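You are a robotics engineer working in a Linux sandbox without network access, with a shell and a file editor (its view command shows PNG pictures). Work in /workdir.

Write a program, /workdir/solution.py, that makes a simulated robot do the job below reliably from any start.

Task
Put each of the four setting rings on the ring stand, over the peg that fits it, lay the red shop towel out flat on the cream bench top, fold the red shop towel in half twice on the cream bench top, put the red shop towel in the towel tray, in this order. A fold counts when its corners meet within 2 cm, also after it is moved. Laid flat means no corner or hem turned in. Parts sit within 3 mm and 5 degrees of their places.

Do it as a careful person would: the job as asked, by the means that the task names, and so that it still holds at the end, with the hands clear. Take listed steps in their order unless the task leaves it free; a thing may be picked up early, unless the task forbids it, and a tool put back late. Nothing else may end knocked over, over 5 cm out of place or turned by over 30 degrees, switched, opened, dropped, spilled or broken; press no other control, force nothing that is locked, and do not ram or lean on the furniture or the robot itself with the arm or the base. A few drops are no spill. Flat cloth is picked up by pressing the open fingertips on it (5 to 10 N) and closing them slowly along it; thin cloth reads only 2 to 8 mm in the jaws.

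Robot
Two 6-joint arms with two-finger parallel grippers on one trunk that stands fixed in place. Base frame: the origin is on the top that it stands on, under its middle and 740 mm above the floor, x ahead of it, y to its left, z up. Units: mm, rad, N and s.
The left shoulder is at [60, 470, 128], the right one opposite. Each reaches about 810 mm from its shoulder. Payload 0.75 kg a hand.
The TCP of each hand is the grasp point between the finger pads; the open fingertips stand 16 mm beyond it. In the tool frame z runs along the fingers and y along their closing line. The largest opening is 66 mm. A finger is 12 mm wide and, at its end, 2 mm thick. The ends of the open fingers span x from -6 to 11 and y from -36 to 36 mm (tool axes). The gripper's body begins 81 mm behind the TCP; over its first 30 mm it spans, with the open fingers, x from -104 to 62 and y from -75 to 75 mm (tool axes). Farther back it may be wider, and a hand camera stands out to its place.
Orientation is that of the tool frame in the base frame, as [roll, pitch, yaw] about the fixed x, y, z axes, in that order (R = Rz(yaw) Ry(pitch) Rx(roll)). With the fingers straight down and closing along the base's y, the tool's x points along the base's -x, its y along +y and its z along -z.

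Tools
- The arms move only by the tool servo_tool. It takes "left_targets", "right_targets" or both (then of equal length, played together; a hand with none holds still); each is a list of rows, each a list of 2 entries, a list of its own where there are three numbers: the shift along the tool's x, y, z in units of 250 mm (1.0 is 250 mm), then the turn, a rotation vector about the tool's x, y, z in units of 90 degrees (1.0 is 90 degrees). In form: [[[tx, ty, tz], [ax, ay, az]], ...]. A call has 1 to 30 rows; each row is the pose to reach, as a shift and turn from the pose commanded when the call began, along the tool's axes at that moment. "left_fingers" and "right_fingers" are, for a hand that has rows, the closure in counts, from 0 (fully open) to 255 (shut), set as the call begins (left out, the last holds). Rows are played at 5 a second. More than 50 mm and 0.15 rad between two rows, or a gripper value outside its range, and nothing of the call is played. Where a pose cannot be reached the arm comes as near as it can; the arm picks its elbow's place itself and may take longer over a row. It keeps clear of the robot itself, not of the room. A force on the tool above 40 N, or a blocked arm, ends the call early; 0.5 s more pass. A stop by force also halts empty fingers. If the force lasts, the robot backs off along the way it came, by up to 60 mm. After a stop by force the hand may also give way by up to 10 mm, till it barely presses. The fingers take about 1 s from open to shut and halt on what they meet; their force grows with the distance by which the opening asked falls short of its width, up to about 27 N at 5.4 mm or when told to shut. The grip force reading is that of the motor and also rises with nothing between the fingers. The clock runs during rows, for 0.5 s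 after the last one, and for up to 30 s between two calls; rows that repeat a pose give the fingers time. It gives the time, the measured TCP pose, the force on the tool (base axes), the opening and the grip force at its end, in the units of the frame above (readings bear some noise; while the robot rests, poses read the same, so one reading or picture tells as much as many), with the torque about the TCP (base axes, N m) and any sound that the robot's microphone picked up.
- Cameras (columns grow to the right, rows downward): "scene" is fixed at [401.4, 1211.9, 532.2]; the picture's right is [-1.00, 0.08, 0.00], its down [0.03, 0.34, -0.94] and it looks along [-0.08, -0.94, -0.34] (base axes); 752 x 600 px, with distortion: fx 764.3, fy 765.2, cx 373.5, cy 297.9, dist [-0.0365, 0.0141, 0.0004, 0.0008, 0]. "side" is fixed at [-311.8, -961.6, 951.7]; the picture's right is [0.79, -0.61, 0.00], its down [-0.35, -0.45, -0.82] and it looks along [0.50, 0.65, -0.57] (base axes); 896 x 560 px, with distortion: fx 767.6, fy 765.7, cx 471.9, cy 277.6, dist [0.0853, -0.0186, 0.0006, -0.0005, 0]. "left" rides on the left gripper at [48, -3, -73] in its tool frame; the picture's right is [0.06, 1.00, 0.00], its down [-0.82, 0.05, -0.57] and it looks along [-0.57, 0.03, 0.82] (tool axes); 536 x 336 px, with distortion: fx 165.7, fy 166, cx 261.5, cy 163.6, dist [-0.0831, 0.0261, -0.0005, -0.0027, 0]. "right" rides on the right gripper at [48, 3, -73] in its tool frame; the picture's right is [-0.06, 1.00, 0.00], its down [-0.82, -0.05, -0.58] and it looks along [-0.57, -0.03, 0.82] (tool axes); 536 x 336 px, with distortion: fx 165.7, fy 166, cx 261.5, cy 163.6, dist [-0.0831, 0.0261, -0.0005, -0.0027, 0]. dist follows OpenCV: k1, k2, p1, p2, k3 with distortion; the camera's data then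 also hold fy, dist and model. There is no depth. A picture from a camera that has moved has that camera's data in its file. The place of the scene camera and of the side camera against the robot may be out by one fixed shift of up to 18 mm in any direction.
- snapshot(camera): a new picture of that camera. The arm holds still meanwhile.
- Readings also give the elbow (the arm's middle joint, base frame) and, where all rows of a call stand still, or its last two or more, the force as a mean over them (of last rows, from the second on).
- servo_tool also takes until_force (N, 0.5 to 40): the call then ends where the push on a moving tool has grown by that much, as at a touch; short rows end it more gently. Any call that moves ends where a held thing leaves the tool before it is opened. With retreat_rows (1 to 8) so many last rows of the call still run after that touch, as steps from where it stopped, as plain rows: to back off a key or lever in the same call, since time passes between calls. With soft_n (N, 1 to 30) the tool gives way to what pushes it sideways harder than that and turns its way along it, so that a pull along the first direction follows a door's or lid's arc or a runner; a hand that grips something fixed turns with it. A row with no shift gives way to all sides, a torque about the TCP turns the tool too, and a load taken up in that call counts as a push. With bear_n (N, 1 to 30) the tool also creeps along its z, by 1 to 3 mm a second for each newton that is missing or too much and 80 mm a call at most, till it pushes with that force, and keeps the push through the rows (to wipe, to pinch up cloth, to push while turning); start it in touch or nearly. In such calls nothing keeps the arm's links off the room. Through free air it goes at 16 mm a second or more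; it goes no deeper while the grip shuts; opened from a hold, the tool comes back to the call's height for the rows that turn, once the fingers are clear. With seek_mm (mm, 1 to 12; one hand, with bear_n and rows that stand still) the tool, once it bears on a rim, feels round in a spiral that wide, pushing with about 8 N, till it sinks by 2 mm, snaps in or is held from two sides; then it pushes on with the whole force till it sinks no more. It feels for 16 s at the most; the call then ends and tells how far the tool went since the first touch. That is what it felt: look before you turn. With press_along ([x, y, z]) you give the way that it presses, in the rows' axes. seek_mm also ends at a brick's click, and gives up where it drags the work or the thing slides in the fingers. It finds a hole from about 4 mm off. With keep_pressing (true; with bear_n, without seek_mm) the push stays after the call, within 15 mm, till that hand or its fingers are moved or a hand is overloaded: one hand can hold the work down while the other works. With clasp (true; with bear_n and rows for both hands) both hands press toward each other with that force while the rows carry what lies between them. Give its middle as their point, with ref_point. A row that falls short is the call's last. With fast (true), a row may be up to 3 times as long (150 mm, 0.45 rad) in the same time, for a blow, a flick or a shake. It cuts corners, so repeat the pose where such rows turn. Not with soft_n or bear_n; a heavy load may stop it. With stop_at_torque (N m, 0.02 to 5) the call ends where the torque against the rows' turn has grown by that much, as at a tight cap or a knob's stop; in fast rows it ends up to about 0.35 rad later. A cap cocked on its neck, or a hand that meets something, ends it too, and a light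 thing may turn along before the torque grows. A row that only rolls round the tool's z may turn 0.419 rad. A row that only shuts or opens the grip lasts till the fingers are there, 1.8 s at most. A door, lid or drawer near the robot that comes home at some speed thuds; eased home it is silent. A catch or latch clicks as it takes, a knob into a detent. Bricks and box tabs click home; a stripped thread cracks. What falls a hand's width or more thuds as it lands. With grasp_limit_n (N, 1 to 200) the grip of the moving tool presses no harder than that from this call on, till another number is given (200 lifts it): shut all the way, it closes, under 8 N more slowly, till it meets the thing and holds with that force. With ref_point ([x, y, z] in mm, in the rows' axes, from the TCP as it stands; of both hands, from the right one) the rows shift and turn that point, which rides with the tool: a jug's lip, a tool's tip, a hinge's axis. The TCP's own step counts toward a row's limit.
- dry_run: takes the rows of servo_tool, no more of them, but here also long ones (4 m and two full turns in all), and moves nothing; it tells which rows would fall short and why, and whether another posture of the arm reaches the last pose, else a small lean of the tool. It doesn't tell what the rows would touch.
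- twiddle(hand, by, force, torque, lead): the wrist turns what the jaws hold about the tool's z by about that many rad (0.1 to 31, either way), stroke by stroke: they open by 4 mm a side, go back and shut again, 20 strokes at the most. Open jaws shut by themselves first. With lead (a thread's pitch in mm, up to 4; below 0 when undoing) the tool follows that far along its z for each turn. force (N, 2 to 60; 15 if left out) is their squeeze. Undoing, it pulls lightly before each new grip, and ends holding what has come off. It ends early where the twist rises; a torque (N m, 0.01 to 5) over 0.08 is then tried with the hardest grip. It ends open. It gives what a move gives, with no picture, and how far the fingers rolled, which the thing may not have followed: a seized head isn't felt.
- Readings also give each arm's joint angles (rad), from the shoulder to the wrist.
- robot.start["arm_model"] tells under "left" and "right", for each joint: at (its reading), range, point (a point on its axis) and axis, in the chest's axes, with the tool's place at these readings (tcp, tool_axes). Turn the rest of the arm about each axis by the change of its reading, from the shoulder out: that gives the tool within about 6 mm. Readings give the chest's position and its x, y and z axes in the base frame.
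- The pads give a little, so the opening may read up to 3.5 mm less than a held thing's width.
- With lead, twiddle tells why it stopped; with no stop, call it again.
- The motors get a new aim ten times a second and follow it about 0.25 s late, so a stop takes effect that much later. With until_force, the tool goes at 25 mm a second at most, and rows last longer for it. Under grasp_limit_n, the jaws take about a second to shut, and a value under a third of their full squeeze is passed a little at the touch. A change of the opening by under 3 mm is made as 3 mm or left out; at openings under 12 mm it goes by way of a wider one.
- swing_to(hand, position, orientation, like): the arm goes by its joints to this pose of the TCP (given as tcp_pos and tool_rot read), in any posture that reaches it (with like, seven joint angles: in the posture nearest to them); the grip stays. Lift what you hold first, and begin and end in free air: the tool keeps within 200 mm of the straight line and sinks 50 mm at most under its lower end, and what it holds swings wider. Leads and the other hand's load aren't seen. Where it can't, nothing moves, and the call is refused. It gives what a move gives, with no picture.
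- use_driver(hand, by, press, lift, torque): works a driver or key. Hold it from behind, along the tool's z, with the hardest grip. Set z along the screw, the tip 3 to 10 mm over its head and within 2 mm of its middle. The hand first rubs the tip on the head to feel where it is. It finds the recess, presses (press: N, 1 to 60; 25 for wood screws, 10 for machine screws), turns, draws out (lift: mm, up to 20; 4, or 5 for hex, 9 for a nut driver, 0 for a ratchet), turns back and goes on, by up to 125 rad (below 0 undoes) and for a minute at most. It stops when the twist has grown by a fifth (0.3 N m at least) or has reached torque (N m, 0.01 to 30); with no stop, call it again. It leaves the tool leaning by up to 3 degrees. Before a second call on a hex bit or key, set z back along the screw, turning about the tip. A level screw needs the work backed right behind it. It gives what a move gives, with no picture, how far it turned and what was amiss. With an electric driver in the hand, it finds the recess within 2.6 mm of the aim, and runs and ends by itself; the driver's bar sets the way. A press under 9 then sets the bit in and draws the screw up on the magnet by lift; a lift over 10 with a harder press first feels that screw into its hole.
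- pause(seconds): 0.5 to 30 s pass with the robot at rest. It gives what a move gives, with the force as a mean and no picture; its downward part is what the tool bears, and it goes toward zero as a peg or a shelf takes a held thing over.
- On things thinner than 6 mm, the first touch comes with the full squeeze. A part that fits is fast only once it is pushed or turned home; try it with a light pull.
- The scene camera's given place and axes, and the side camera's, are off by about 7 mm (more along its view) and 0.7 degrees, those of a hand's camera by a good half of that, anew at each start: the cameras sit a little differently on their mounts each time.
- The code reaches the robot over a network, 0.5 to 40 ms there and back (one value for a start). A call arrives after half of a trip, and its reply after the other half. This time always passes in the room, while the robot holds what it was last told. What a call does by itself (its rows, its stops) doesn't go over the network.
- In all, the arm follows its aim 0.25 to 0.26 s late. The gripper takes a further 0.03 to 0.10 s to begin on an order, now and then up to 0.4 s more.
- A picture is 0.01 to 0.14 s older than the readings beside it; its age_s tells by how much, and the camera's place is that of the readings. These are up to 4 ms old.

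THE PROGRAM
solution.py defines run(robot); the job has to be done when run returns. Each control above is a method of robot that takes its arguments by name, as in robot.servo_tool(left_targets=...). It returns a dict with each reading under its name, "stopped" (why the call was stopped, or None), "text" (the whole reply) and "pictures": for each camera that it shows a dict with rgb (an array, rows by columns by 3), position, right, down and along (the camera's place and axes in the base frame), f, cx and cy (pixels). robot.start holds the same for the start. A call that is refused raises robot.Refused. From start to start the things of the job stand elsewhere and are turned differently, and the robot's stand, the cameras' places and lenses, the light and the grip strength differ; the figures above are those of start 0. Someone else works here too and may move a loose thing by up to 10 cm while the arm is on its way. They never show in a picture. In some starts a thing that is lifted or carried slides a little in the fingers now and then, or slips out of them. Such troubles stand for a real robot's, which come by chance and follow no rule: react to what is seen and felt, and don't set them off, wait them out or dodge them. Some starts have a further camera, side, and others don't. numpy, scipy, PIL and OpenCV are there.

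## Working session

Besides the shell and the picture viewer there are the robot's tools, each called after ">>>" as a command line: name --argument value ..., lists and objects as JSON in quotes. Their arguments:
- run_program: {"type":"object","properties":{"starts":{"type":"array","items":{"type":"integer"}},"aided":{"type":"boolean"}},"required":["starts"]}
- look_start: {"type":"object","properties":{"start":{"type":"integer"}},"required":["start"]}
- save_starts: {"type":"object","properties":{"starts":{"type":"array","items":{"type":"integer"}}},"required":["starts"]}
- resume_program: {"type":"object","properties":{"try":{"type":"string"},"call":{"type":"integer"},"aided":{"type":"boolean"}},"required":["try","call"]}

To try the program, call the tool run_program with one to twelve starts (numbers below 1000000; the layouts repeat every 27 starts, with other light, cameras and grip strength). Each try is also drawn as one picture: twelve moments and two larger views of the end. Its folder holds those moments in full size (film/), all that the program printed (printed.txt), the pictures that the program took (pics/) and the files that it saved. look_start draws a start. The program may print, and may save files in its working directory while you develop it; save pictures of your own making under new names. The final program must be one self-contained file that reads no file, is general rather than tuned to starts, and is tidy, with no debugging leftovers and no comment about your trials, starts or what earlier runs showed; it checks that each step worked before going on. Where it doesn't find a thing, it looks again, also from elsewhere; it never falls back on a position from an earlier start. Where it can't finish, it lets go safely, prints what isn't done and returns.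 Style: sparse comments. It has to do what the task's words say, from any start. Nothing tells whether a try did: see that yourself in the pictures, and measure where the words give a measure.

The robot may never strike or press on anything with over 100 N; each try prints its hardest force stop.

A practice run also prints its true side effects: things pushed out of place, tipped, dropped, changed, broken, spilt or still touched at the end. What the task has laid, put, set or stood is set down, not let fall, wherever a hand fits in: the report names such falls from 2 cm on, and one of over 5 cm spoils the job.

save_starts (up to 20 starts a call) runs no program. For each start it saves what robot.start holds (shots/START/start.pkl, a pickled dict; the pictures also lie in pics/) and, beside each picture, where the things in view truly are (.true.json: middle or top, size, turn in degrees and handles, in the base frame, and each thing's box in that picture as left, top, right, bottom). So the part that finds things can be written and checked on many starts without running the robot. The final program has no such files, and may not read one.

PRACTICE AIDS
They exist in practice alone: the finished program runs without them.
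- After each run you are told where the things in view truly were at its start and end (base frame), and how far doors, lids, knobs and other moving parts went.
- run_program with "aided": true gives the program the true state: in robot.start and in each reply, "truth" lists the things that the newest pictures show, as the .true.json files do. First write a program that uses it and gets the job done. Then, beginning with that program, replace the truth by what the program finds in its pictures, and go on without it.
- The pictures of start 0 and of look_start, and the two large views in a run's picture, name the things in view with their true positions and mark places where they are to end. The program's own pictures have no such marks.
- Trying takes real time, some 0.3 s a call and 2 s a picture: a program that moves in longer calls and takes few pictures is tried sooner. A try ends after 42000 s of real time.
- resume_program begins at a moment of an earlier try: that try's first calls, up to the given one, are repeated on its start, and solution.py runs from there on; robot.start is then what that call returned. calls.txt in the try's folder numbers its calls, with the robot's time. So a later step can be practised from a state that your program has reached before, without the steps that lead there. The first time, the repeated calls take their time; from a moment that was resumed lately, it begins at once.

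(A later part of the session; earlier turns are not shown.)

```bash
cd /workdir && cat src/e_shape.py && cat dev/dbg.py dev/xlib.py dev/x_full.py dev/x_w2.py dev/x_k2.py
```

```text
# ---------------------------------------------------------------- the towel's outline

SIDE = 308.0
WHOLE, HALF = (294, 326), (138, 172)
SHARP = 7.0


class Shape:
    """The towel as seen from above, with the four-cornered figure that fits it best."""

    def __init__(self, views, world, z=2.0):
        grid = Grid(world.low, world.high, 1.5)
        points, total, weights = grid.points(z), 0.0, 1e-12
        for view in views:
            tone = view.sample(view.unhidden(0.5), points, np.nan)
            weight = np.isfinite(tone[..., 0]) * (view.eye[2] / norm(points - view.eye)) ** 10 / view.eye[2] ** 2
            total, weights = total + np.nan_to_num(tone) * weight[..., None], weights + weight
        mask = largest(grow(grow(is_red(total / weights[..., None]), 2), -2))
        if mask.sum() * grid.cell ** 2 < 4000:
            raise Lost("can't see the towel")
        rim = max(cv2.findContours(mask.astype(np.uint8), cv2.RETR_EXTERNAL, cv2.CHAIN_APPROX_NONE)[0], key=len)
        self.rim = grid.place(rim[:, 0, ::-1])
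        self.views, self.grid, self.mask = views, grid, grid.polygon(self.rim)
        self.hidden = self.rim[grid.value(grow(weights < 1e-11, 3), self.rim) > 0.5]
        self.inside = grid.xy[self.mask]
        self.centre, self.area = self.inside.mean(0), len(self.inside) * (grid.cell / SIDE) ** 2
        turn = rectangle_of(grid, self.mask)[0][2]
        self.corners = np.array([self.extreme(way(turn + (k + 0.5) * np.pi / 2)) for k in range(4)])
        self.sides = [Side(self.rim, self.corners[k - 1], self.corners[k]) for k in range(4)]
        dbg_shape(self, total / weights[..., None])  #DBG

    def extreme(self, direction):
        reach = self.rim @ direction
        return self.rim[reach > reach.max() - 1.2].mean(0) + 2 * direction

    def side(self, direction):
        return max(self.sides, key=lambda side: side.out @ direction)

    def straights(self):
        """Fairly straight stretches of the outline that are no longer than a hem."""
        bends = np.vstack([cv2.approxPolyDP(self.rim.astype(np.float32), 5, True)[:, 0], self.corners])
        sides = [Side(self.rim, a, b) for a, b in itertools.permutations(bends, 2) if 205 < norm(a - b) < SIDE + 20]
        return [side for side in sides if side.bow < 22 and np.ptp(side.s[np.abs(side.t) < 22]) < SIDE + 30]

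    def depth(self, xy):
        inner = cv2.distanceTransform(self.mask.astype(np.uint8), cv2.DIST_L2, 5) * self.grid.cell
        return self.grid.value(inner, xy)

    def beside(self, tip, turn, ear, width):
        """A spot just inside the outline, `ear` from a tip going one way round, and the way out there."""
        rim = np.roll(self.rim, -norm(self.rim - tip).argmin(), 0)[::turn]
        first, last = [np.argmax(norm(rim - tip) > ear + d * width / 2) for d in (-1, 1)]
        ends, out = rim[[first, last]], across(unit(rim[last] - rim[first]))
        spots = [(self.depth(ends - inset * d).min(), ends.mean(0) - inset * d, d)
                 for d in (out, -out) for inset in (6, 10, 14)]
        return max(spots, key=lambda spot: spot[0])

    def box(self):
        """Where the lines of the four sides meet."""
        lines = [side.line() for side in self.sides]
        return np.array([np.linalg.lstsq([a[:2], b[:2]], [a[2], b[2]], rcond=None)[0]
                         for a, b in zip(lines, lines[1:] + lines[:1])])

    def measure(self):
        """The lengths of the sides, the most that a corner lacks and the most that a side strays."""
        box = self.box()
        lacks = max(norm(self.rim - corner).min() for corner in box)
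        strays = max(Side(self.rim, box[k - 1], box[k]).bow for k in range(4))
        return norm(box - np.roll(box, 1, 0)), lacks, strays

    def blunt(self, depth=28.0):
        """About how much is missing from the tip of each corner."""
        depths = [(corner - self.inside) @ unit(corner - self.centre) for corner in self.corners]
        return np.array([np.sqrt(np.sum(d < d.min() + depth)) * self.grid.cell - depth for d in depths])

    def skew(self):
        """How far two opposite sides are shifted against each other."""
        first, second = norm(self.corners[:2] - self.corners[2:])
        return (first - second) / np.sqrt(2)

    def is_folded(self, folds):
        """Whether this is the neat outline of the towel folded so many times."""
        lengths, lacks, strays = self.measure()
        low, high = np.transpose([HALF] * 2 * folds + [WHOLE] * (4 - 2 * folds))
        return np.all((np.sort(lengths) > low) & (np.sort(lengths) < high)) and max(lacks, strays) < (13, 16, 16)[folds]


class Side:
    """A stretch of the outline between two corners, counterclockwise."""

    def __init__(self, rim, start, end):
        self.start, self.length, self.along = start, norm(end - start), unit(end - start)
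        self.out = -across(self.along)
        self.s, self.t = (rim - start) @ self.along, (rim - start) @ self.out
        self.bow = max(abs(self.offset(s)) for s in np.linspace(0.04, 0.96, 24) * self.length)

    def offset(self, s):
        near = np.abs(self.s - s) < 2
        return self.t[near].max() if near.any() else -SIDE

    def line(self):
        """Outward normal and offset of the line along the middle of this stretch."""
        s = np.linspace(0.15, 0.85, 20) * self.length
        slope, offset = np.polyfit(s, [self.offset(k) for k in s], 1)
        normal = unit(self.out - slope * self.along)
        return np.r_[normal, normal @ (self.start + offset * self.out)]

    def point(self, s, inset):
        t = np.median([self.offset(s + d) for d in (-14, -7, 0, 7, 14)])
        return self.start + s * self.along + (t - inset) * self.out

    def middle(self, inset):
        """Halfway between the neighbouring sides."""
        s = self.s[(self.t < -10) & (self.t > -45)]
        ends = [part for part in (s[s < self.length / 4], s[s > self.length * 3 / 4]) if len(part)]
        return self.point(np.mean([np.median(e) for e in ends]) if len(ends) == 2 else self.length / 2, inset)


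# middle and half size of the parts of a hand, in its tool frame
HAND_BOXES = np.array([[0, 0, -7, 9, 40, 23], [0, 0, -55, 20, 60, 26], [0, 0, -96, 35, 75, 15],
                       [-62, 0, -115, 63, 25, 35], [32, 0, -90, 32, 20, 25], [0, 0, -185, 42, 42, 75]], float)
HAND_CLOUD = np.vstack([box[:3] + box[3:] * list(itertools.product((-1, 0, 1), repeat=3)) for box in HAND_BOXES])


def hand_gap(A, B):
    """Room between two hands."""
    clouds = np.vstack([carry(invert(A) @ B, HAND_CLOUD), carry(invert(B) @ A, HAND_CLOUD)])
    return solid_gap(np.abs(clouds[:, None] - HAND_BOXES[:, :3]) - HAND_BOXES[:, 3:]).min()


def tip_pose(point, R):
    return pose(np.asarray(point, float) - TIP * R[:, 2], R)


def tip_of(T):
    return carry(T, [0, 0, TIP])


def reaching(arm, point, R):
    """The fingertips at a point, leaning out from the shoulder as far as reach demands."""
    axis = at(across(way(arm.outward(point))), 0)
    for lean in np.arange(0, 1.5, 0.02):
        T = tip_pose(point, rot(-lean * axis) @ R)
        if arm.stretch(T) < 580:
            break
    return T


def drape(travel):
    """Distances, heights and shares of tilt that bring half the towel's length down with its lower end dragging."""
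    return [(0, 152, 0.5), (0.25 * travel, 125, 0.8), (0.58 * travel, 72, 1), (travel - 16, 42, 1), (travel, 14, 0.6)]


def swing(length):
    """Distances and heights, one a row, that swing so long a cloth out behind and bring it down aslant."""
    top = length + 45
    out = [(s, top) for s in (-55, -120, -220, -320)[int(length < 300):]]
    return out + [(-215, top - 0.28 * length), (-190, top - 0.28 * length - min(125, 0.5 * length))]


import sys, os, pickle, time, cv2, numpy as np
np.set_printoptions(precision=2,suppress=True,linewidth=220)
STATE={'t0':0,'robot':None,'n':0,'truth':None,'t':0,'views':0}
def _f(a):
    if isinstance(a,(float,np.floating)): return '%.2f'%a
    return str(a)
def dbg(*a):
    with open('log.txt','a') as f: print('[%d %.0fs]'%(STATE['n'],STATE['t']),*[_f(x) for x in a],file=f)
def truth(name=None):
    T=STATE.setdefault('things',{})
    return T if name is None else T.get(name)
def _note(r):
    if 'time' in r: STATE['t0']=STATE['t']; STATE['t']=r['time']
    for t in r.get('truth') or []:
        STATE.setdefault('things',{})[t['name']+('_top' if 'top' in t else '')]=t
class Spy:
    def __init__(s,robot): s.r=robot; s.start=robot.start; s.Refused=robot.Refused; _note(robot.start); STATE['robot']=s
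    def __getattr__(s,n):
        def f(**k):
            r=getattr(s.r,n)(**k); STATE['n']+=1; _note(r); STATE['last']=r; _text(n,r); return r
        return f
def dbg_view(v):
    v.call=STATE['n']; v.truth=dict(truth())
    d=dict(call=v.call,hand=v.arm.name,q=v.q,T=v.T,tool=v.tool,K=v.K,dist=v.dist,width=v.width,truth=v.truth,t=STATE['t'],png=cv2.imencode('.png',v.rgb[...,::-1])[1])
    with open('views.pkl','ab') as f: pickle.dump(d,f)
def save(name,obj): pickle.dump(obj,open(name+'.pkl','wb'))
def show(name,img):
    img=np.asarray(img)
    if img.dtype!=np.uint8: img=np.clip(img*255,0,255).astype(np.uint8)
    cv2.imwrite('%04d_%s.png'%(STATE['n'],name),img[...,::-1] if img.ndim==3 else img)
def snap(*cams):
    for c in cams: STATE['robot'].snapshot(camera=c)
def checkpoint(rig,**extra):
    d=dict(arms={h:dict(a.__dict__) for h,a in rig.arms.items()},n=STATE['n'],things=STATE.get('things'),extra=extra)
    save('ck_%d'%STATE['n'],d); save('ck_last',d); dbg('checkpoint',STATE['n'],time.strftime('%H:%M:%S'))
def restore(robot,Rig,Arm,path):
    import glob
    d=pickle.load(open('/workdir/runs/'+path+'.pkl','rb'))
    STATE['things']=d['things'] or {}
    robot=Spy(robot); STATE['n']=d['n']
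    rig=Rig.__new__(Rig); rig.robot=robot; rig.stopped=None; rig.arms={}
    for h,x in d['arms'].items(): a=Arm.__new__(Arm); a.__dict__.update(x); rig.arms[h]=a
    return rig,d['extra']
def towel():
    t=truth('red shop towel'); return {k:t[k] for k in t if k not in('name','box')}
def corners():
    t=truth('red shop towel'); return np.array(t['own_corners']) if t else np.zeros((4,3))
def dbg_shape(s,tone):
    if STATE.get('robot') is None: return
    C=corners(); t=truth('red shop towel') or {}
    dbg('shape area %.2f'%s.area,'len',[int(x.length) for x in s.sides],'bow',[int(x.bow) for x in s.sides],'corners',s.corners.round().astype(int).tolist(),'| true',C.astype(int).tolist(),t.get('lies_open'),t.get('top_z'))
    im=np.clip(np.exp(tone[...,:1]+np.stack([tone[...,1]*2-tone[...,2],-tone[...,1]-tone[...,2],tone[...,2]*2-tone[...,1]],-1)/3)*190,0,255).astype(np.uint8)
    im=np.ascontiguousarray(im); px=lambda p: tuple(np.round((np.array(p)[1::-1]-s.grid.low[::-1])/s.grid.cell).astype(int).tolist())
    for c in s.corners: cv2.circle(im,px(c),3,(0,0,255),1)
    for c in C: cv2.circle(im,px(c),2,(0,255,0),-1)
    j,i=px(s.centre); im=cv2.copyMakeBorder(im,170,170,170,170,0)[i:i+340,j:j+340]
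    show('shape',im[::-1,::-1])
def dbg_pinch(what,rig,poses):
    for h,T in poses.items():
        a=rig.arms[h]; tip=lambda T:T[:3,3]+16*T[:3,2]; d=tip(a.true)-tip(T)
        dbg(' ',what,h,'at',tip(T)[:2].round(),'err',d.round(1),'closing %.1f'%(d@T[:3,1]),'lean %.2f'%np.arccos(-T[2,2]),'F',a.force[2],'w',a.width)
def dbg_keep(t,what):
    checkpoint(t.rig,world=t.world.__dict__,place=t.place,what=what)
def dbg_snap(what):
    r=STATE['robot'].snapshot(camera='scene'); p=r['pictures']['scene']
    show(what,np.ascontiguousarray(p['rgb'][30:430,176:576])); dbg('  '+what,corners().astype(int).tolist())
def VARIANT():
    return int(os.getcwd().split('start')[-1])

def _text(n,r):
    import re
    L=[l for l in r.get('text','').splitlines() if l.strip() and not re.match(r'(time|left_\w+|right_\w+|chest \w+|left_joint angles|right_joint angles|left_mean force|right_mean force|truth)\b',l)]
    if L and n!='snapshot':
        with open('text.txt','a') as f: print('[%d]'%STATE['n'],n,' | '.join(L)[:500],file=f)

def dbg_stray(a,options):
    if 'bear_n' not in options and a.strayed(): dbg('STRAYED',a.name,((a.q-a.command)*1000).round(),'q',a.q,'F',a.force)
def dbg_snap(what,cam='scene'):
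    r=STATE['robot'].snapshot(camera=cam); p=r['pictures'][cam]
    im=p['rgb'][30:430,176:576] if cam=='scene' else p['rgb'][60:460,300:700]
    show(what,np.ascontiguousarray(im)); dbg('  '+what,corners().astype(int).tolist())
def MINE():
    return os.getcwd().split('/')[-1]
def dbg_snap(what,cam='scene'):
    if cam not in STATE['robot'].start['pictures']: cam='scene'
    r=STATE['robot'].snapshot(camera=cam); p=r['pictures'][cam]
    if cam=='scene': im=p['rgb'][30:430,176:576]
    else:
        c=corners().mean(0)-p['position']; z=c@p['along']; u=int(p['cx']+p['f']*(c@p['right'])/z); v=int(p['cy']+p['f']*(c@p['down'])/z)-20
        im=cv2.resize(cv2.copyMakeBorder(p['rgb'],100,100,100,100,0)[v:v+200,u:u+200],None,fx=2,fy=2,interpolation=cv2.INTER_CUBIC)
    show(what,np.ascontiguousarray(im)); dbg('  '+what,corners().astype(int).tolist())
def NEXT():
    L=open('/tmp/queue.txt').read().splitlines(); open('/tmp/queue.txt','w').write('\n'.join(L[1:])+'\n'); dbg('VARIANT',L[0]); return eval('dict(%s)'%L[0])
def dbg_begin(robot):
    dbg('begin',time.strftime('%H:%M:%S')); return Spy(robot)
def dbg_keep(t,what,rings=None):
    if rings is not None: STATE['rings']=rings
    r=STATE.get('rings')
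    dbg('KEEP',what); checkpoint(t.rig,world=t.world.__dict__,folds=t.folds,what=what,home=None if r is None else r.home)
def dbg_stage(T,what,shape):
    C=corners(); D=np.linalg.norm(C[:,None]-C[None],axis=-1); L,a,b=shape.measure()
    dbg('STAGE',what,'near',np.sort(D,1)[:,1].round().astype(int).tolist(),'max %.0f'%D.max(),'open',(truth('red shop towel') or {}).get('lies_open'),'| seen',L.round().astype(int).tolist(),'lacks %.0f strays %.0f area %.3f'%(a,b,shape.area),'|',C.astype(int).tolist()); dbg_keep(T,what)
def dbg_end(world,rings,undone):
    dbg('END',undone,None if rings.home is None else world.stand-rings.home,time.strftime('%H:%M:%S'))
def dbg_hand(what,cam,point,half=60,k=3):
    r=STATE['robot'].snapshot(camera=cam); p=r['pictures'][cam]; c=np.array(point,float)-p['position']; c=np.array([c@p['right'],c@p['down'],c@p['along']])
    u,v=cv2.projectPoints(c[None],np.zeros(3),np.zeros(3),np.array([[p['f'],0,p['cx']],[0,p['f'],p['cy']],[0,0,1.]]),np.array(p['dist']))[0][0,0].clip(0,[535,335]).astype(int)
    show(what,cv2.resize(cv2.copyMakeBorder(p['rgb'],half,half,half,half,0)[v:v+2*half,u:u+2*half],None,fx=k,fy=k,interpolation=cv2.INTER_CUBIC)); dbg('  '+what,corners().astype(int).tolist())
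def cstate(shape):
    C=corners(); B=shape.box(); out=[]
    for c in C:
        b=B[np.linalg.norm(B-c[:2],axis=1).argmin()]; d=np.linalg.norm(b-c[:2])
        out.append((b,'B' if c[2]>3 and (d>11 or c[2]>9) else 'A' if d>13 else '.',int(d),int(c[2])))
    return out
def cstr(S): return ' '.join('%s%d/%d'%s[1:] for s in S)
def dbg_blunt(shape):
    b=shape.blunt(); dbg('CORNERS',*['%s%d/%d'%s[1:]+'/%.0f'%b[np.linalg.norm(shape.corners-s[0],axis=1).argmin()] for s in cstate(shape)])
def load(robot,RUN):
    rig,x=restore(robot,Rig,Arm,RUN); world=World(rig.arms); world.__dict__.update(x['world'])
    T=Towel(rig,world); T.folds=x.get('folds'); T.rings=STATE['rings']=Rings(rig,world); T.rings.home=x.get('home')
    return T
run0=run
def run(robot):
    import traceback
    try: run0(robot)
    except Exception: dbg('CRASH',traceback.format_exc()); print('crash')
def quick(robot):
    robot=dbg_begin(robot); rig=Rig(robot); world=World(rig.arms); rings,T=Rings(rig,world),Towel(rig,world)
    get_bearings(rig,world); dbg_keep(T,'aside',rings); return T
def cstate(shape):
    """for each true corner: its box corner, kind, inward displacement, z"""
    C=corners(); B=shape.box(); out=[]
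    for c in C:
        b=B[norm(B-c[:2]).argmin()]; d=norm(b-c[:2])
        out.append((b,'B' if c[2]>3 and (d>11 or c[2]>9) else 'A' if d>13 else '.',int(d),int(c[2])))
    return out
def cstr(S): return ' '.join('%s%d/%d'%s[1:] for s in S)
def zoom(T,p,out,tag,turns=(0,)):
    h='left' if out[1]>0 else 'right'; arm=T.arms[h]; T.park([OTHER[h]])
    for lean,z,turn in [(-0.2,45,0)]+[(0.75,28,t) for t in turns]:
        for extra in (0,0.4,-0.4,0.8,-0.8,1.2,-1.2):
            hd=bearing(-out)+turn+extra; G=tip_pose(at(p-(25 if lean>0 else -25)*way(hd),z),attitude(hd,lean))
            if arm.reaches(G,595) and T.room(G,66)>6: break
        else: continue
        T.rig.travel({h:G},floor=90,widths={h:OPEN}); dbg_hand(tag,h,at(p,4),60,3)
    T.withdraw([h])
def report(T,centre,tag):
    s=T.look_closely(T.look(centre)); dbg('RESULT',tag,cstr(cstate(s)),s.blunt().round(),'area %.2f skew %.0f turn %.2f'%(s.area,s.skew(),bearing(s.side(AHEAD).out)),[int(x.length) for x in s.sides],[int(x.bow) for x in s.sides],'top',truth('red shop towel')['top_z']); return s
def geometry(s,k):
    B=s.box(); b=B[norm(B-corners()[k,:2]).argmin()]; return b,unit(b-B.mean(0))
_inspect=Towel.inspect
def _spy(s,c,f):
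    if STATE['t']>LIMIT: raise Trouble('time')
    return _inspect(s,c,f)
Towel.inspect=_spy; LIMIT=1100
if 'start' in os.getcwd(): EAR=[48,75][VARIANT()%2]
def run0(robot):
    T=quick(robot); shape=T.search(); STATE['inset']=[22,42][VARIANT()//27%2]
    inspect=T.inspect
    def spy(c,f):
        s=inspect(c,f)
        if s.area>0.85: dbg('CORNERS',cstr(cstate(s)))
        if STATE['t']>640: raise Exception('time')
        return s
    T.inspect=spy
    while 1:
        try:
            shape=T.spread(shape); dbg_stage(T,'flat',shape)
            for k,f in enumerate((T.first_fold,T.second_fold)):
                shape=T.inspect(f(shape,0),k+1); dbg_stage(T,'step%d'%(k+1),shape)
                if not shape.is_folded(k+1): break
        except Trouble as e: dbg('TROUBLE',e); T.let_go(); shape=T.search()
def run0(robot):
    v=NEXT(); T=load(robot,v.pop('ck')); k=v.pop('k',None)
    s=report(T,corners()[:,:2].mean(0),'before')
    for op in v['ops']:
        if isinstance(op,dict): NIP.update(op)
        elif op=='n': T.untuck(s,norm(s.box()-corners()[k,:2]).argmin()); dbg_snap('after'); s=report(T,corners()[:,:2].mean(0),'nipped')
        elif op=='s': T.square(s); s=report(T,s.centre,'squared'); dbg_keep(T,'sq')
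        elif op in (1,2,3): s=T.inspect((T.first_fold,T.second_fold,T.stow)[op-1](s,0),op); dbg_stage(T,'step%d'%op,s)
```

```bash
cd /workdir && cat src/a_core.py
```

```text
"""Rings onto their pegs, then spread, fold and stow the shop towel."""
import itertools

import cv2
import numpy as np
from scipy.optimize import least_squares
from scipy.spatial.transform import Rotation

cv2.setNumThreads(1)

HANDS = ("left", "right")
JOINTS = [0, 1, 3, 4, 5, 6]
UP = np.array([0.0, 0.0, 1.0])
OPEN = 66.0
TIP = 16.0
CLEAR = 125.0


class Trouble(Exception):
    """A step did not work out."""


class Lost(Trouble):
    """A thing is not where it was."""


class Missed(Trouble):
    """The fingers shut on nothing."""


class Refusal(Trouble):
    """The robot would not make a move."""


# ---------------------------------------------------------------- geometry

def rot(v):
    return cv2.Rodrigues(np.asarray(v, float))[0]


def rot_y(a):
    c, s = np.cos(a), np.sin(a)
    return np.array([[c, 0, s], [0, 1, 0], [-s, 0, c]])


def rot_z(a):
    c, s = np.cos(a), np.sin(a)
    return np.array([[c, -s, 0], [s, c, 0], [0, 0, 1]])


def turn_of(R):
    return Rotation.from_matrix(R).as_rotvec()


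def pose(p, R):
    T = np.eye(4)
    T[:3, :3], T[:3, 3] = R, p
    return T


def invert(T):
    return pose(-T[:3, :3].T @ T[:3, 3], T[:3, :3].T)


def carry(T, points):
    return np.asarray(points, float) @ T[:3, :3].T + T[:3, 3]


def shifted(T, d):
    return pose(T[:3, 3] + d, T[:3, :3])


def blend(A, B, t):
    R = A[:3, :3] @ rot(t * turn_of(A[:3, :3].T @ B[:3, :3]))
    return pose(A[:3, 3] + t * (B[:3, 3] - A[:3, 3]), R)


def gap(A, B):
    """Distance and angle between two poses."""
    c = (np.sum(A[:3, :3] * B[:3, :3]) - 1) / 2
    return norm(A[:3, 3] - B[:3, 3]), np.arccos(np.clip(c, -1, 1))


def norm(v):
    return np.linalg.norm(v, axis=-1)


def unit(v):
    v = np.asarray(v, float)
    return v / np.maximum(norm(v), 1e-9)[..., None]


def way(a):
    return np.stack([np.cos(a), np.sin(a)], -1)


def bearing(v):
    return np.arctan2(v[..., 1], v[..., 0])


def wrap(a):
    return (a + np.pi) % (2 * np.pi) - np.pi


def across(v):
    return np.stack([-v[..., 1], v[..., 0]], -1)


def at(xy, z):
    xy = np.asarray(xy, float)[..., :2]
    return np.concatenate([xy, np.broadcast_to(z, xy.shape[:-1])[..., None]], -1)


def frame(place):
    """The pose of a thing that stands at (x, y, turn)."""
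    return pose(at(place, 0.0), rot_z(place[2]))


def compass(n):
    return way(np.arange(n) * 2 * np.pi / n)


def attitude(heading, lean=0.0, toward=None):
    """Fingers down, camera facing `heading`, fingers leaning by `lean` to `toward`."""
    toward = heading if toward is None else toward
    return rot_z(toward) @ rot_y(-lean) @ rot_z(heading - toward) @ np.diag([-1.0, 1.0, -1.0])


# ---------------------------------------------------------------- arms

class Arm:
    """Kinematics of one arm, its calibration and what it was last told."""

    def __init__(self, name, start):
        model = start["arm_model"][name]
        points = np.array(model["point"])[JOINTS]
        q = np.array(model["at"])[JOINTS]
        self.name = name
        self.limits = np.array(model["range"])[JOINTS]
        self.sign = np.sign(model["axis"][0][2])
        self.shoulder = points[1] + start["chest position"]
        self.upper = (rot_z(self.sign * q[0]) @ rot_y(q[1])).T @ (points[2] - points[1]) * [1, 0, 1]
        self.fore = norm(points[4] - points[2])
        self.hand = norm(np.array(model["tcp"]) - points[4])
        self.rest = pose(self.shoulder * [1, 1, 0] + [260, 0, 280], attitude(0.0))
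        self.offset = np.zeros(6)
        self.mount_given = None
        self.mount_error = np.eye(4)
        self.read(start)
        self.forget_command()

    def read(self, reply):
        R = Rotation.from_euler("xyz", reply[self.name + "_tool_rot"]).as_matrix()
        self.reading = pose(reply[self.name + "_tcp_pos"], R)
        self.q = self.joints(self.reading)
        self.force = np.array(reply.get(self.name + "_mean force", reply[self.name + "_contact_force"]))
        self.width = reply[self.name + "_gripper_width"]

    def forget_command(self):
        self.command = self.q - (self.play(self.q, 1) + self.play(self.q, -1)) / 2
        self.in_step = False

    def strayed(self):
        lag = self.q - self.command
        return np.any(lag < self.play(self.q, 1) - 0.06) or np.any(lag > self.play(self.q, -1) + 0.06)

    def tool(self, q):
        base = rot_z(self.sign * q[0])
        elbow = base @ rot_y(q[1] + q[2])
        R = elbow @ rot_z(self.sign * q[3]) @ rot_y(q[4]) @ rot_z(self.sign * q[5])
        p = self.shoulder + base @ rot_y(q[1]) @ self.upper + elbow[:, 2] * self.fore + R[:, 2] * self.hand
        return pose(p, R)

    def joints(self, T):
        w = T[:3, 3] - self.hand * T[:3, 2] - self.shoulder
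        a, b, d = norm(self.upper), self.fore, norm(w)
        crank = np.arctan2(self.upper[0], self.upper[2])
        bend = np.arccos(np.clip((d * d - a * a - b * b) / (2 * a * b), -1, 1))
        slope = np.arctan2(np.hypot(w[0], w[1]), w[2]) - np.arctan2(b * np.sin(bend), a + b * np.cos(bend))
        swing = np.arctan2(w[1], w[0])
        R = (rot_z(swing) @ rot_y(slope + bend)).T @ T[:3, :3]
        roll, pitch = np.arctan2(R[1, 2], R[0, 2]), np.arccos(np.clip(R[2, 2], -1, 1))
        spin = np.arctan2(R[2, 1], -R[2, 0])
        if abs(roll) > 2.0 and pitch < 0.8:
            roll, pitch, spin = wrap(roll + np.pi), -pitch, wrap(spin + np.pi)
        return np.array([self.sign * swing, slope - crank, bend + crank, self.sign * roll, pitch, self.sign * spin])

    def stretch(self, T):
        return norm(T[:3, 3] - self.hand * T[:3, 2] - self.shoulder)

    def reaches(self, T, stretch=586.0):
        if not 170 < self.stretch(T) < stretch:
            return False
        q, margin = self.joints(T) - self.offset, np.array([0.1, 0.05, 0.1, 0.1, 0.08, 0.18])
        inside = np.all(q > self.limits[:, 0] + margin) and np.all(q < self.limits[:, 1] - margin)
        return bool(inside and q[4] > 0.15 and abs(q[3]) < 1.9)

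    def can_follow(self, route):
        """Whether all poses are in reach, without a joint having to swing round between them."""
        q = np.array([self.joints(T) for T in route])
        return all(self.reaches(T, 600) for T in route[1:]) and np.abs(np.diff(q, axis=0)).max() < 2.0

    def play(self, q, direction):
        """How far each joint stays off its command after moving that way."""
        out = norm((rot_y(q[1]) @ self.upper + rot_y(q[1] + q[2])[:, 2] * self.fore)[:1])
        rising = np.array([-3.0, 2.0, -1.0, -3.0, -4.0, -4.0])
        falling = np.array([3.0, 0.085 * out, 16.0, 3.0, 4.0, 4.0])
        return np.where(np.asarray(direction) > 0, rising, falling) / 1000

    @property
    def true(self):
        return self.tool(self.q + self.offset)

    @property
    def mount(self):
        return self.mount_given @ self.mount_error

    def outward(self, p):
        return bearing(np.asarray(p, float)[:2] - self.shoulder[:2])

    def span(self, p):
        return norm(np.asarray(p, float)[..., :2] - self.shoulder[:2])


class Rig:
    """Moves and pictures, all in calibrated poses."""

    def __init__(self, robot):
        self.robot = robot
        self.arms = {h: Arm(h, robot.start) for h in HANDS}
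        self.stopped = None
        for h, arm in self.arms.items():
            arm.mount_given = invert(arm.reading) @ View(robot.start["pictures"][h]).T

    def call(self, tool, **arguments):
        try:
            reply = getattr(self.robot, tool)(**arguments)
        except self.robot.Refused as refusal:
            raise Refusal(str(refusal))
        for arm in self.arms.values():
            arm.read(reply)
        self.stopped = reply["stopped"]
        return reply

    def pause(self, seconds=0.5):
        self.call("pause", seconds=seconds)

    def look(self, hand):
        view = View(self.robot.snapshot(camera=hand)["pictures"][hand])
        view.arm = arm = self.arms[hand]
        view.q = arm.joints(view.T @ invert(arm.mount_given))
        view.width = arm.width
        view.place()
        dbg_view(view)  #DBG
        return view

    def send(self, paths, widths=None, **options):
        """Play joint commands as rows."""
        rows = max(len(p) for p in paths.values())
        paths = {h: list(p) + [p[-1]] * (rows - len(p)) for h, p in paths.items()}
        for first in range(0, rows, 30):
            arguments = dict(options)
            for h, path in paths.items():
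                arm = self.arms[h]
                back = invert(arm.tool(arm.command))
                steps = [back @ arm.tool(q) for q in path[first:first + 30]]
                arguments[h + "_targets"] = [
                    [(D[:3, 3] / 250).tolist(), (turn_of(D[:3, :3]) / (np.pi / 2)).tolist()] for D in steps]
                if widths and h in widths:
                    arguments[h + "_fingers"] = int(round(255 * (1 - np.clip(widths[h] / OPEN, 0, 1))))
            self.call("servo_tool", **arguments)
            for h, path in paths.items():
                self.arms[h].command = path[first:first + 30][-1]
                dbg_stray(self.arms[h], options)  #DBG
                if self.stopped or "bear_n" in options or self.arms[h].strayed():
                    self.arms[h].forget_command()
            if self.stopped:
                raise Trouble(self.stopped)

    def follow(self, paths, rest=1, **options):
        """Follow true joint paths, leading each joint by its play."""
        commands = {}
        for h, path in paths.items():
            arm = self.arms[h]
            last, lag, commands[h] = arm.q, arm.q - arm.command, []
            for q in path:
                q = q - arm.offset
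                step = q - last
                if np.abs(step).max() > 1.0:
                    raise Refusal("the wrist can't follow that way")
                room = np.minimum(4 * np.abs(step), 0.02)
                lag = lag + np.clip(arm.play(q, step) - lag, -room, room)
                commands[h].append(q - lag)
                last = q
            commands[h] += commands[h][-1:] * rest
        self.send(self.within_row_limits(commands, 3.1 if options.get("fast") else 1), **options)

    def within_row_limits(self, commands, pace=1):
        rows = max(len(p) for p in commands.values())
        paths = {h: [self.arms[h].command] + p + p[-1:] * (rows - len(p)) for h, p in commands.items()}
        out = {h: [] for h in paths}
        for k in range(rows):
            gaps = [gap(self.arms[h].tool(p[k]), self.arms[h].tool(p[k + 1])) for h, p in paths.items()]
            n = int(max(max(d / 47, a / 0.14) for d, a in gaps) / pace) + 1
            for h, p in paths.items():
                out[h] += [p[k] + (p[k + 1] - p[k]) * (i + 1) / n for i in range(n)]
        return out

    def move(self, goals, step=30.0, **options):
        """Straight moves through one pose or a list of poses a hand, the hands in time."""
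        goals = {h: [self.arms[h].true] + (g if isinstance(g, list) else [g]) for h, g in goals.items()}
        paths = {h: [] for h in goals}
        for k in range(len(next(iter(goals.values()))) - 1):
            gaps = [gap(g[k], g[k + 1]) for g in goals.values()]
            n = int(max(max(d / step, a / 0.11) for d, a in gaps)) + 1
            for h, g in goals.items():
                paths[h] += [self.arms[h].joints(blend(g[k], g[k + 1], (i + 1) / n)) for i in range(n)]
        self.follow(paths, **options)

    def travel(self, goals, floor=0.0, step=42.0, **options):
        """Go by the joints, rising to `floor` first and coming down from it last."""
        routes = {}
        for h, goal in goals.items():
            arm = self.arms[h]
            routes[h] = [arm.true, self.raised(arm, arm.true, floor), self.raised(arm, goal, floor), goal]
        if not all(self.arms[h].in_step for h in goals):
            self.move({h: r[1] for h, r in routes.items()})
            for h in goals:
                self.get_in_step(h)
                routes[h][0] = routes[h][1] = self.arms[h].true
        paths = {h: [] for h in goals}
        for k in range(3):
            ends = {h: [self.arms[h].joints(T) for T in r[k:k + 2]] for h, r in routes.items()}
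            size = max(max(gap(r[k], r[k + 1])[0] / step, np.abs(ends[h][1] - ends[h][0]).max() / 0.125)
                       for h, r in routes.items())
            n = int(np.ceil(size - 0.05))
            for h, (a, b) in ends.items():
                for i in range(n):
                    t = (i + 1) / n
                    on_line = self.arms[h].joints(blend(routes[h][k], routes[h][k + 1], t))
                    paths[h].append(a + (b - a) * t if k == 1 else on_line)
        if not next(iter(paths.values())):
            paths = {h: [self.arms[h].joints(goal)] for h, goal in goals.items()}
        self.follow(paths, **options)

    @staticmethod
    def raised(arm, T, z):
        """The pose lifted to height z, drawn toward the shoulder as far as reach demands."""
        if T[2, 3] >= z:
            return T
        T = pose(at(T[:3, 3], z), T[:3, :3])
        for _ in range(40):
            if arm.stretch(T) < 598:
                break
            T = shifted(T, -5 * at(way(arm.outward(T[:3, 3])), 0))
        return T

    def get_in_step(self, hand, goal=None):
        """Rows count from the commanded pose, which only an absolute move makes known."""
        arm = self.arms[hand]
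        if goal is None and arm.in_step:
            return
        q = arm.command
        if goal is not None:
            q = arm.joints(goal) - arm.offset
            q = q - arm.play(q, q - arm.q)
        T = arm.tool(q)
        try:
            self.call("swing_to", hand=hand, position=T[:3, 3].tolist(), like=np.insert(q, 2, 0.0).tolist(),
                      orientation=Rotation.from_matrix(T[:3, :3]).as_euler("xyz").tolist())
        except Refusal:
            dbg('swing refused')  #DBG
            return None if goal is None else self.move({hand: goal}, step=10)
        arm.command, arm.in_step = q, True
        if self.stopped:
            arm.forget_command()
            raise Trouble(self.stopped)

    def creep(self, hand, goals):
        """Go through close-set poses one call each, learning the joints' play on the way."""
        arm, joint, extra = self.arms[hand], np.arange(6), np.zeros((2, 6))
        for goal in goals:
            q = arm.joints(goal) - arm.offset
            step = q - arm.q
            moving, side = np.abs(step) * [450, 450, 380, 200, 200, 60] > 0.25, (step > 0).astype(int)
            lag, expected = arm.q - arm.command, arm.play(q, step)
            command = np.where(moving, q - expected - extra[side, joint], arm.command)
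            n = int(gap(arm.true, goal)[0] / 6) + 1
            first = arm.command + np.where(moving, lag - expected - extra[side, joint], 0) * 0.7
            rows = [first + (command - first) * (k + 1) / n for k in range(n)]
            self.send(self.within_row_limits({hand: rows + rows[-1:]}))
            extra[side, joint] = np.where(moving, arm.q - arm.command - expected, extra[side, joint])
            dbg('    creep', arm.true[:3, 3] - goal[:3, 3], np.degrees(gap(arm.true, goal)[1]), 'F', arm.force)  #DBG

    def grip(self, widths, rows=5, **options):
        self.send({h: [self.arms[h].command] * rows for h in widths}, widths, **options)

    def press(self, hand, force, rows=4, wiggle=0.0, twist=0.0):
        """Bear straight down, circling and twisting a little if asked."""
        arm = self.arms[hand]
        T, t = arm.tool(arm.command), np.linspace(0, 1, rows)
        circle = way(5 * np.pi * t) * np.minimum(1, 3 * np.minimum(t, 1 - t))[:, None]
        path = [arm.joints(pose(T[:3, 3] + at(wiggle * d, 0), rot_z(twist * d[0]) @ T[:3, :3])) for d in circle]
        self.send({hand: path}, bear_n=force, press_along=(-T[2, :3]).tolist())

    def make_room(self, hand):
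        """Send the other arm to its resting place."""
        for h, arm in self.arms.items():
            if h != hand and gap(arm.true, arm.rest)[0] > 40:
                self.travel({h: arm.rest}, floor=CLEAR, rest=0)


# ---------------------------------------------------------------- pictures

class View:
    """One picture with its camera."""

    def __init__(self, picture):
        self.rgb = np.ascontiguousarray(picture["rgb"])
        self.K = np.array([[picture["f"], 0, picture["cx"]],
                           [0, picture.get("fy", picture["f"]), picture["cy"]], [0, 0, 1.0]])
        self.dist = np.array(picture.get("dist", np.zeros(5)), float)
        u, _, v = np.linalg.svd(np.array([picture["right"], picture["down"], picture["along"]], float).T)
        self.T = pose(picture["position"], u @ v)
        self.arm = self.q = self.width = self.tool = self.bench = None

    def place(self):
        self.tool = self.arm.tool(self.q + self.arm.offset)
        self.T = self.tool @ self.arm.mount

    @property
    def eye(self):
        return self.T[:3, 3]

    def project(self, points):
        c = (np.asarray(points, np.float32) - self.eye.astype(np.float32)) @ self.T[:3, :3].astype(np.float32)
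        z = np.maximum(c[..., 2], 1e-3)
        x, y = c[..., 0] / z, c[..., 1] / z
        lost = (x * x + y * y > 6) | (z < 1)
        x, y = np.where(lost, 0, x), np.where(lost, 0, y)
        r = x * x + y * y
        k1, k2, p1, p2, k3 = self.dist.tolist()
        g = 1 + r * (k1 + r * (k2 + r * k3))
        u = (x * g + 2 * p1 * x * y + p2 * (r + 2 * x * x)) * float(self.K[0, 0]) + float(self.K[0, 2])
        v = (y * g + p1 * (r + 2 * y * y) + 2 * p2 * x * y) * float(self.K[1, 1]) + float(self.K[1, 2])
        return np.stack([np.where(lost, -999, u), np.where(lost, -999, v)], -1)

    def rays(self, pixels):
        pixels = np.asarray(pixels, float)
        n = cv2.undistortPointsIter(pixels.reshape(-1, 1, 2), self.K, self.dist, None, None, (3, 20, 1e-6))
        return at(n.reshape(pixels.shape), 1.0) @ self.T[:3, :3].T

    def hit(self, pixels, z=0.0):
        d = self.rays(pixels)
        return self.eye + d * ((z - self.eye[2]) / np.minimum(d[..., 2], -1e-3))[..., None]

    def sample(self, image, points, outside=0):
        uv = self.project(points)
        flat = uv if uv.ndim == 3 else uv.reshape(1, -1, 2)
        out = cv2.remap(image, flat, None, cv2.INTER_LINEAR, borderValue=(outside,) * 4)
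        return out.reshape(uv.shape[:-1] + image.shape[2:])

    def grain(self, points):
        """Size on the bench of one pixel, in mm."""
        depth = np.abs((points - self.eye) @ self.T[:3, 2])
        return depth / self.K[0, 0] * np.sqrt(depth / self.eye[2])

    def tones(self, blur=0.7):
        """Log brightness, redness and blueness against the bench's own colour."""
        log = np.log(cv2.GaussianBlur(self.rgb.astype(np.float32), (0, 0), blur) + 6)
        tone = np.stack([log.mean(2), log[..., 0] - log[..., 1], log[..., 2] - log[..., 1]], -1)
        if self.bench is None:
            t = tone[::4, ::4].reshape(-1, 3)
            h, w = tone.shape[:2]
            p = self.hit(np.stack(np.meshgrid(np.arange(0, w, 4), np.arange(0, h, 4)), -1).reshape(-1, 2))
            pale = (np.abs(t[:, 1]) < 0.25) & (np.abs(t[:, 2] + 0.15) < 0.35) & (t[:, 0] > np.log(60))
            near = pale & (p[:, 0] > 0) & (p[:, 0] < 660) & (np.abs(p[:, 1]) < 530)
            chosen = t[near] if near.sum() > 100 else t[pale] if pale.any() else t
            self.bench = np.median(chosen, 0)
        return tone - self.bench

    def unhidden(self, blur=0.7):
        """The tones, unknown where the robot hides the scene."""
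        tone = self.tones(blur)
        light, red, blue = np.moveaxis(self.tones(1.3), -1, 0)
        dark = (np.abs(red) < 0.2) & (np.abs(blue) < 0.35) & ((light < -1.25) | (light < -0.6) & (blue > 0.045))
        labels = cv2.connectedComponents(dark.astype(np.uint8))[1]
        rim = np.unique(np.r_[labels[0], labels[-1], labels[:, 0], labels[:, -1]])
        tone[grow(grow(np.isin(labels, rim[rim > 0]), 6), -3)] = np.nan
        return tone

    def cover(self, points):
        """Mask of the hull of some points in the picture."""
        hull = cv2.convexHull(np.round(self.project(points)).astype(np.int32).reshape(-1, 2))
        return cv2.fillConvexPoly(np.zeros(self.rgb.shape[:2], np.uint8), hull, 1) > 0


class Grid:
    """A regular raster over the bench; rows run along x and columns along y."""

    def __init__(self, low, high, cell):
        self.low, self.cell = np.array(low, float), cell
        axes = [np.arange(a, b, cell, dtype=np.float32) for a, b in zip(low, high)]
        self.xy = np.stack(np.meshgrid(*axes, indexing="ij"), -1)
        self.shape = self.xy.shape[:2]

    def points(self, z=0.0):
        return at(self.xy, z).astype(np.float32)

    def place(self, index):
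        return self.low + np.asarray(index, float) * self.cell

    def value(self, image, xy, outside=0):
        index = ((np.asarray(xy)[..., 1::-1] - self.low[::-1]) / self.cell).astype(np.float32)
        flat = index if index.ndim == 3 else index.reshape(1, -1, 2)
        out = cv2.remap(np.asarray(image, np.float32), flat, None, cv2.INTER_LINEAR, borderValue=(outside,) * 4)
        return out.reshape(index.shape[:-1] + image.shape[2:])

    def polygon(self, corners):
        mask = np.zeros(self.shape, np.uint8)
        index = (np.asarray(corners)[:, 1::-1] - self.low[::-1]) / self.cell
        return cv2.fillPoly(mask, [np.round(index * 16).astype(np.int32)], 1, shift=4) > 0


def blur(image, sigma):
    return cv2.GaussianBlur(np.asarray(image, np.float32), (0, 0), sigma)


def grow(mask, radius):
    """Dilate, or erode for a negative radius."""
    disc = cv2.getStructuringElement(cv2.MORPH_ELLIPSE, (2 * abs(radius) + 1,) * 2)
    return (cv2.dilate if radius > 0 else cv2.erode)(mask.astype(np.uint8), disc) > 0


def largest(mask):
    n, labels, stats, _ = cv2.connectedComponentsWithStats(mask.astype(np.uint8))
    return labels == 1 + np.argmax(stats[1:, cv2.CC_STAT_AREA]) if n > 1 else mask
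```

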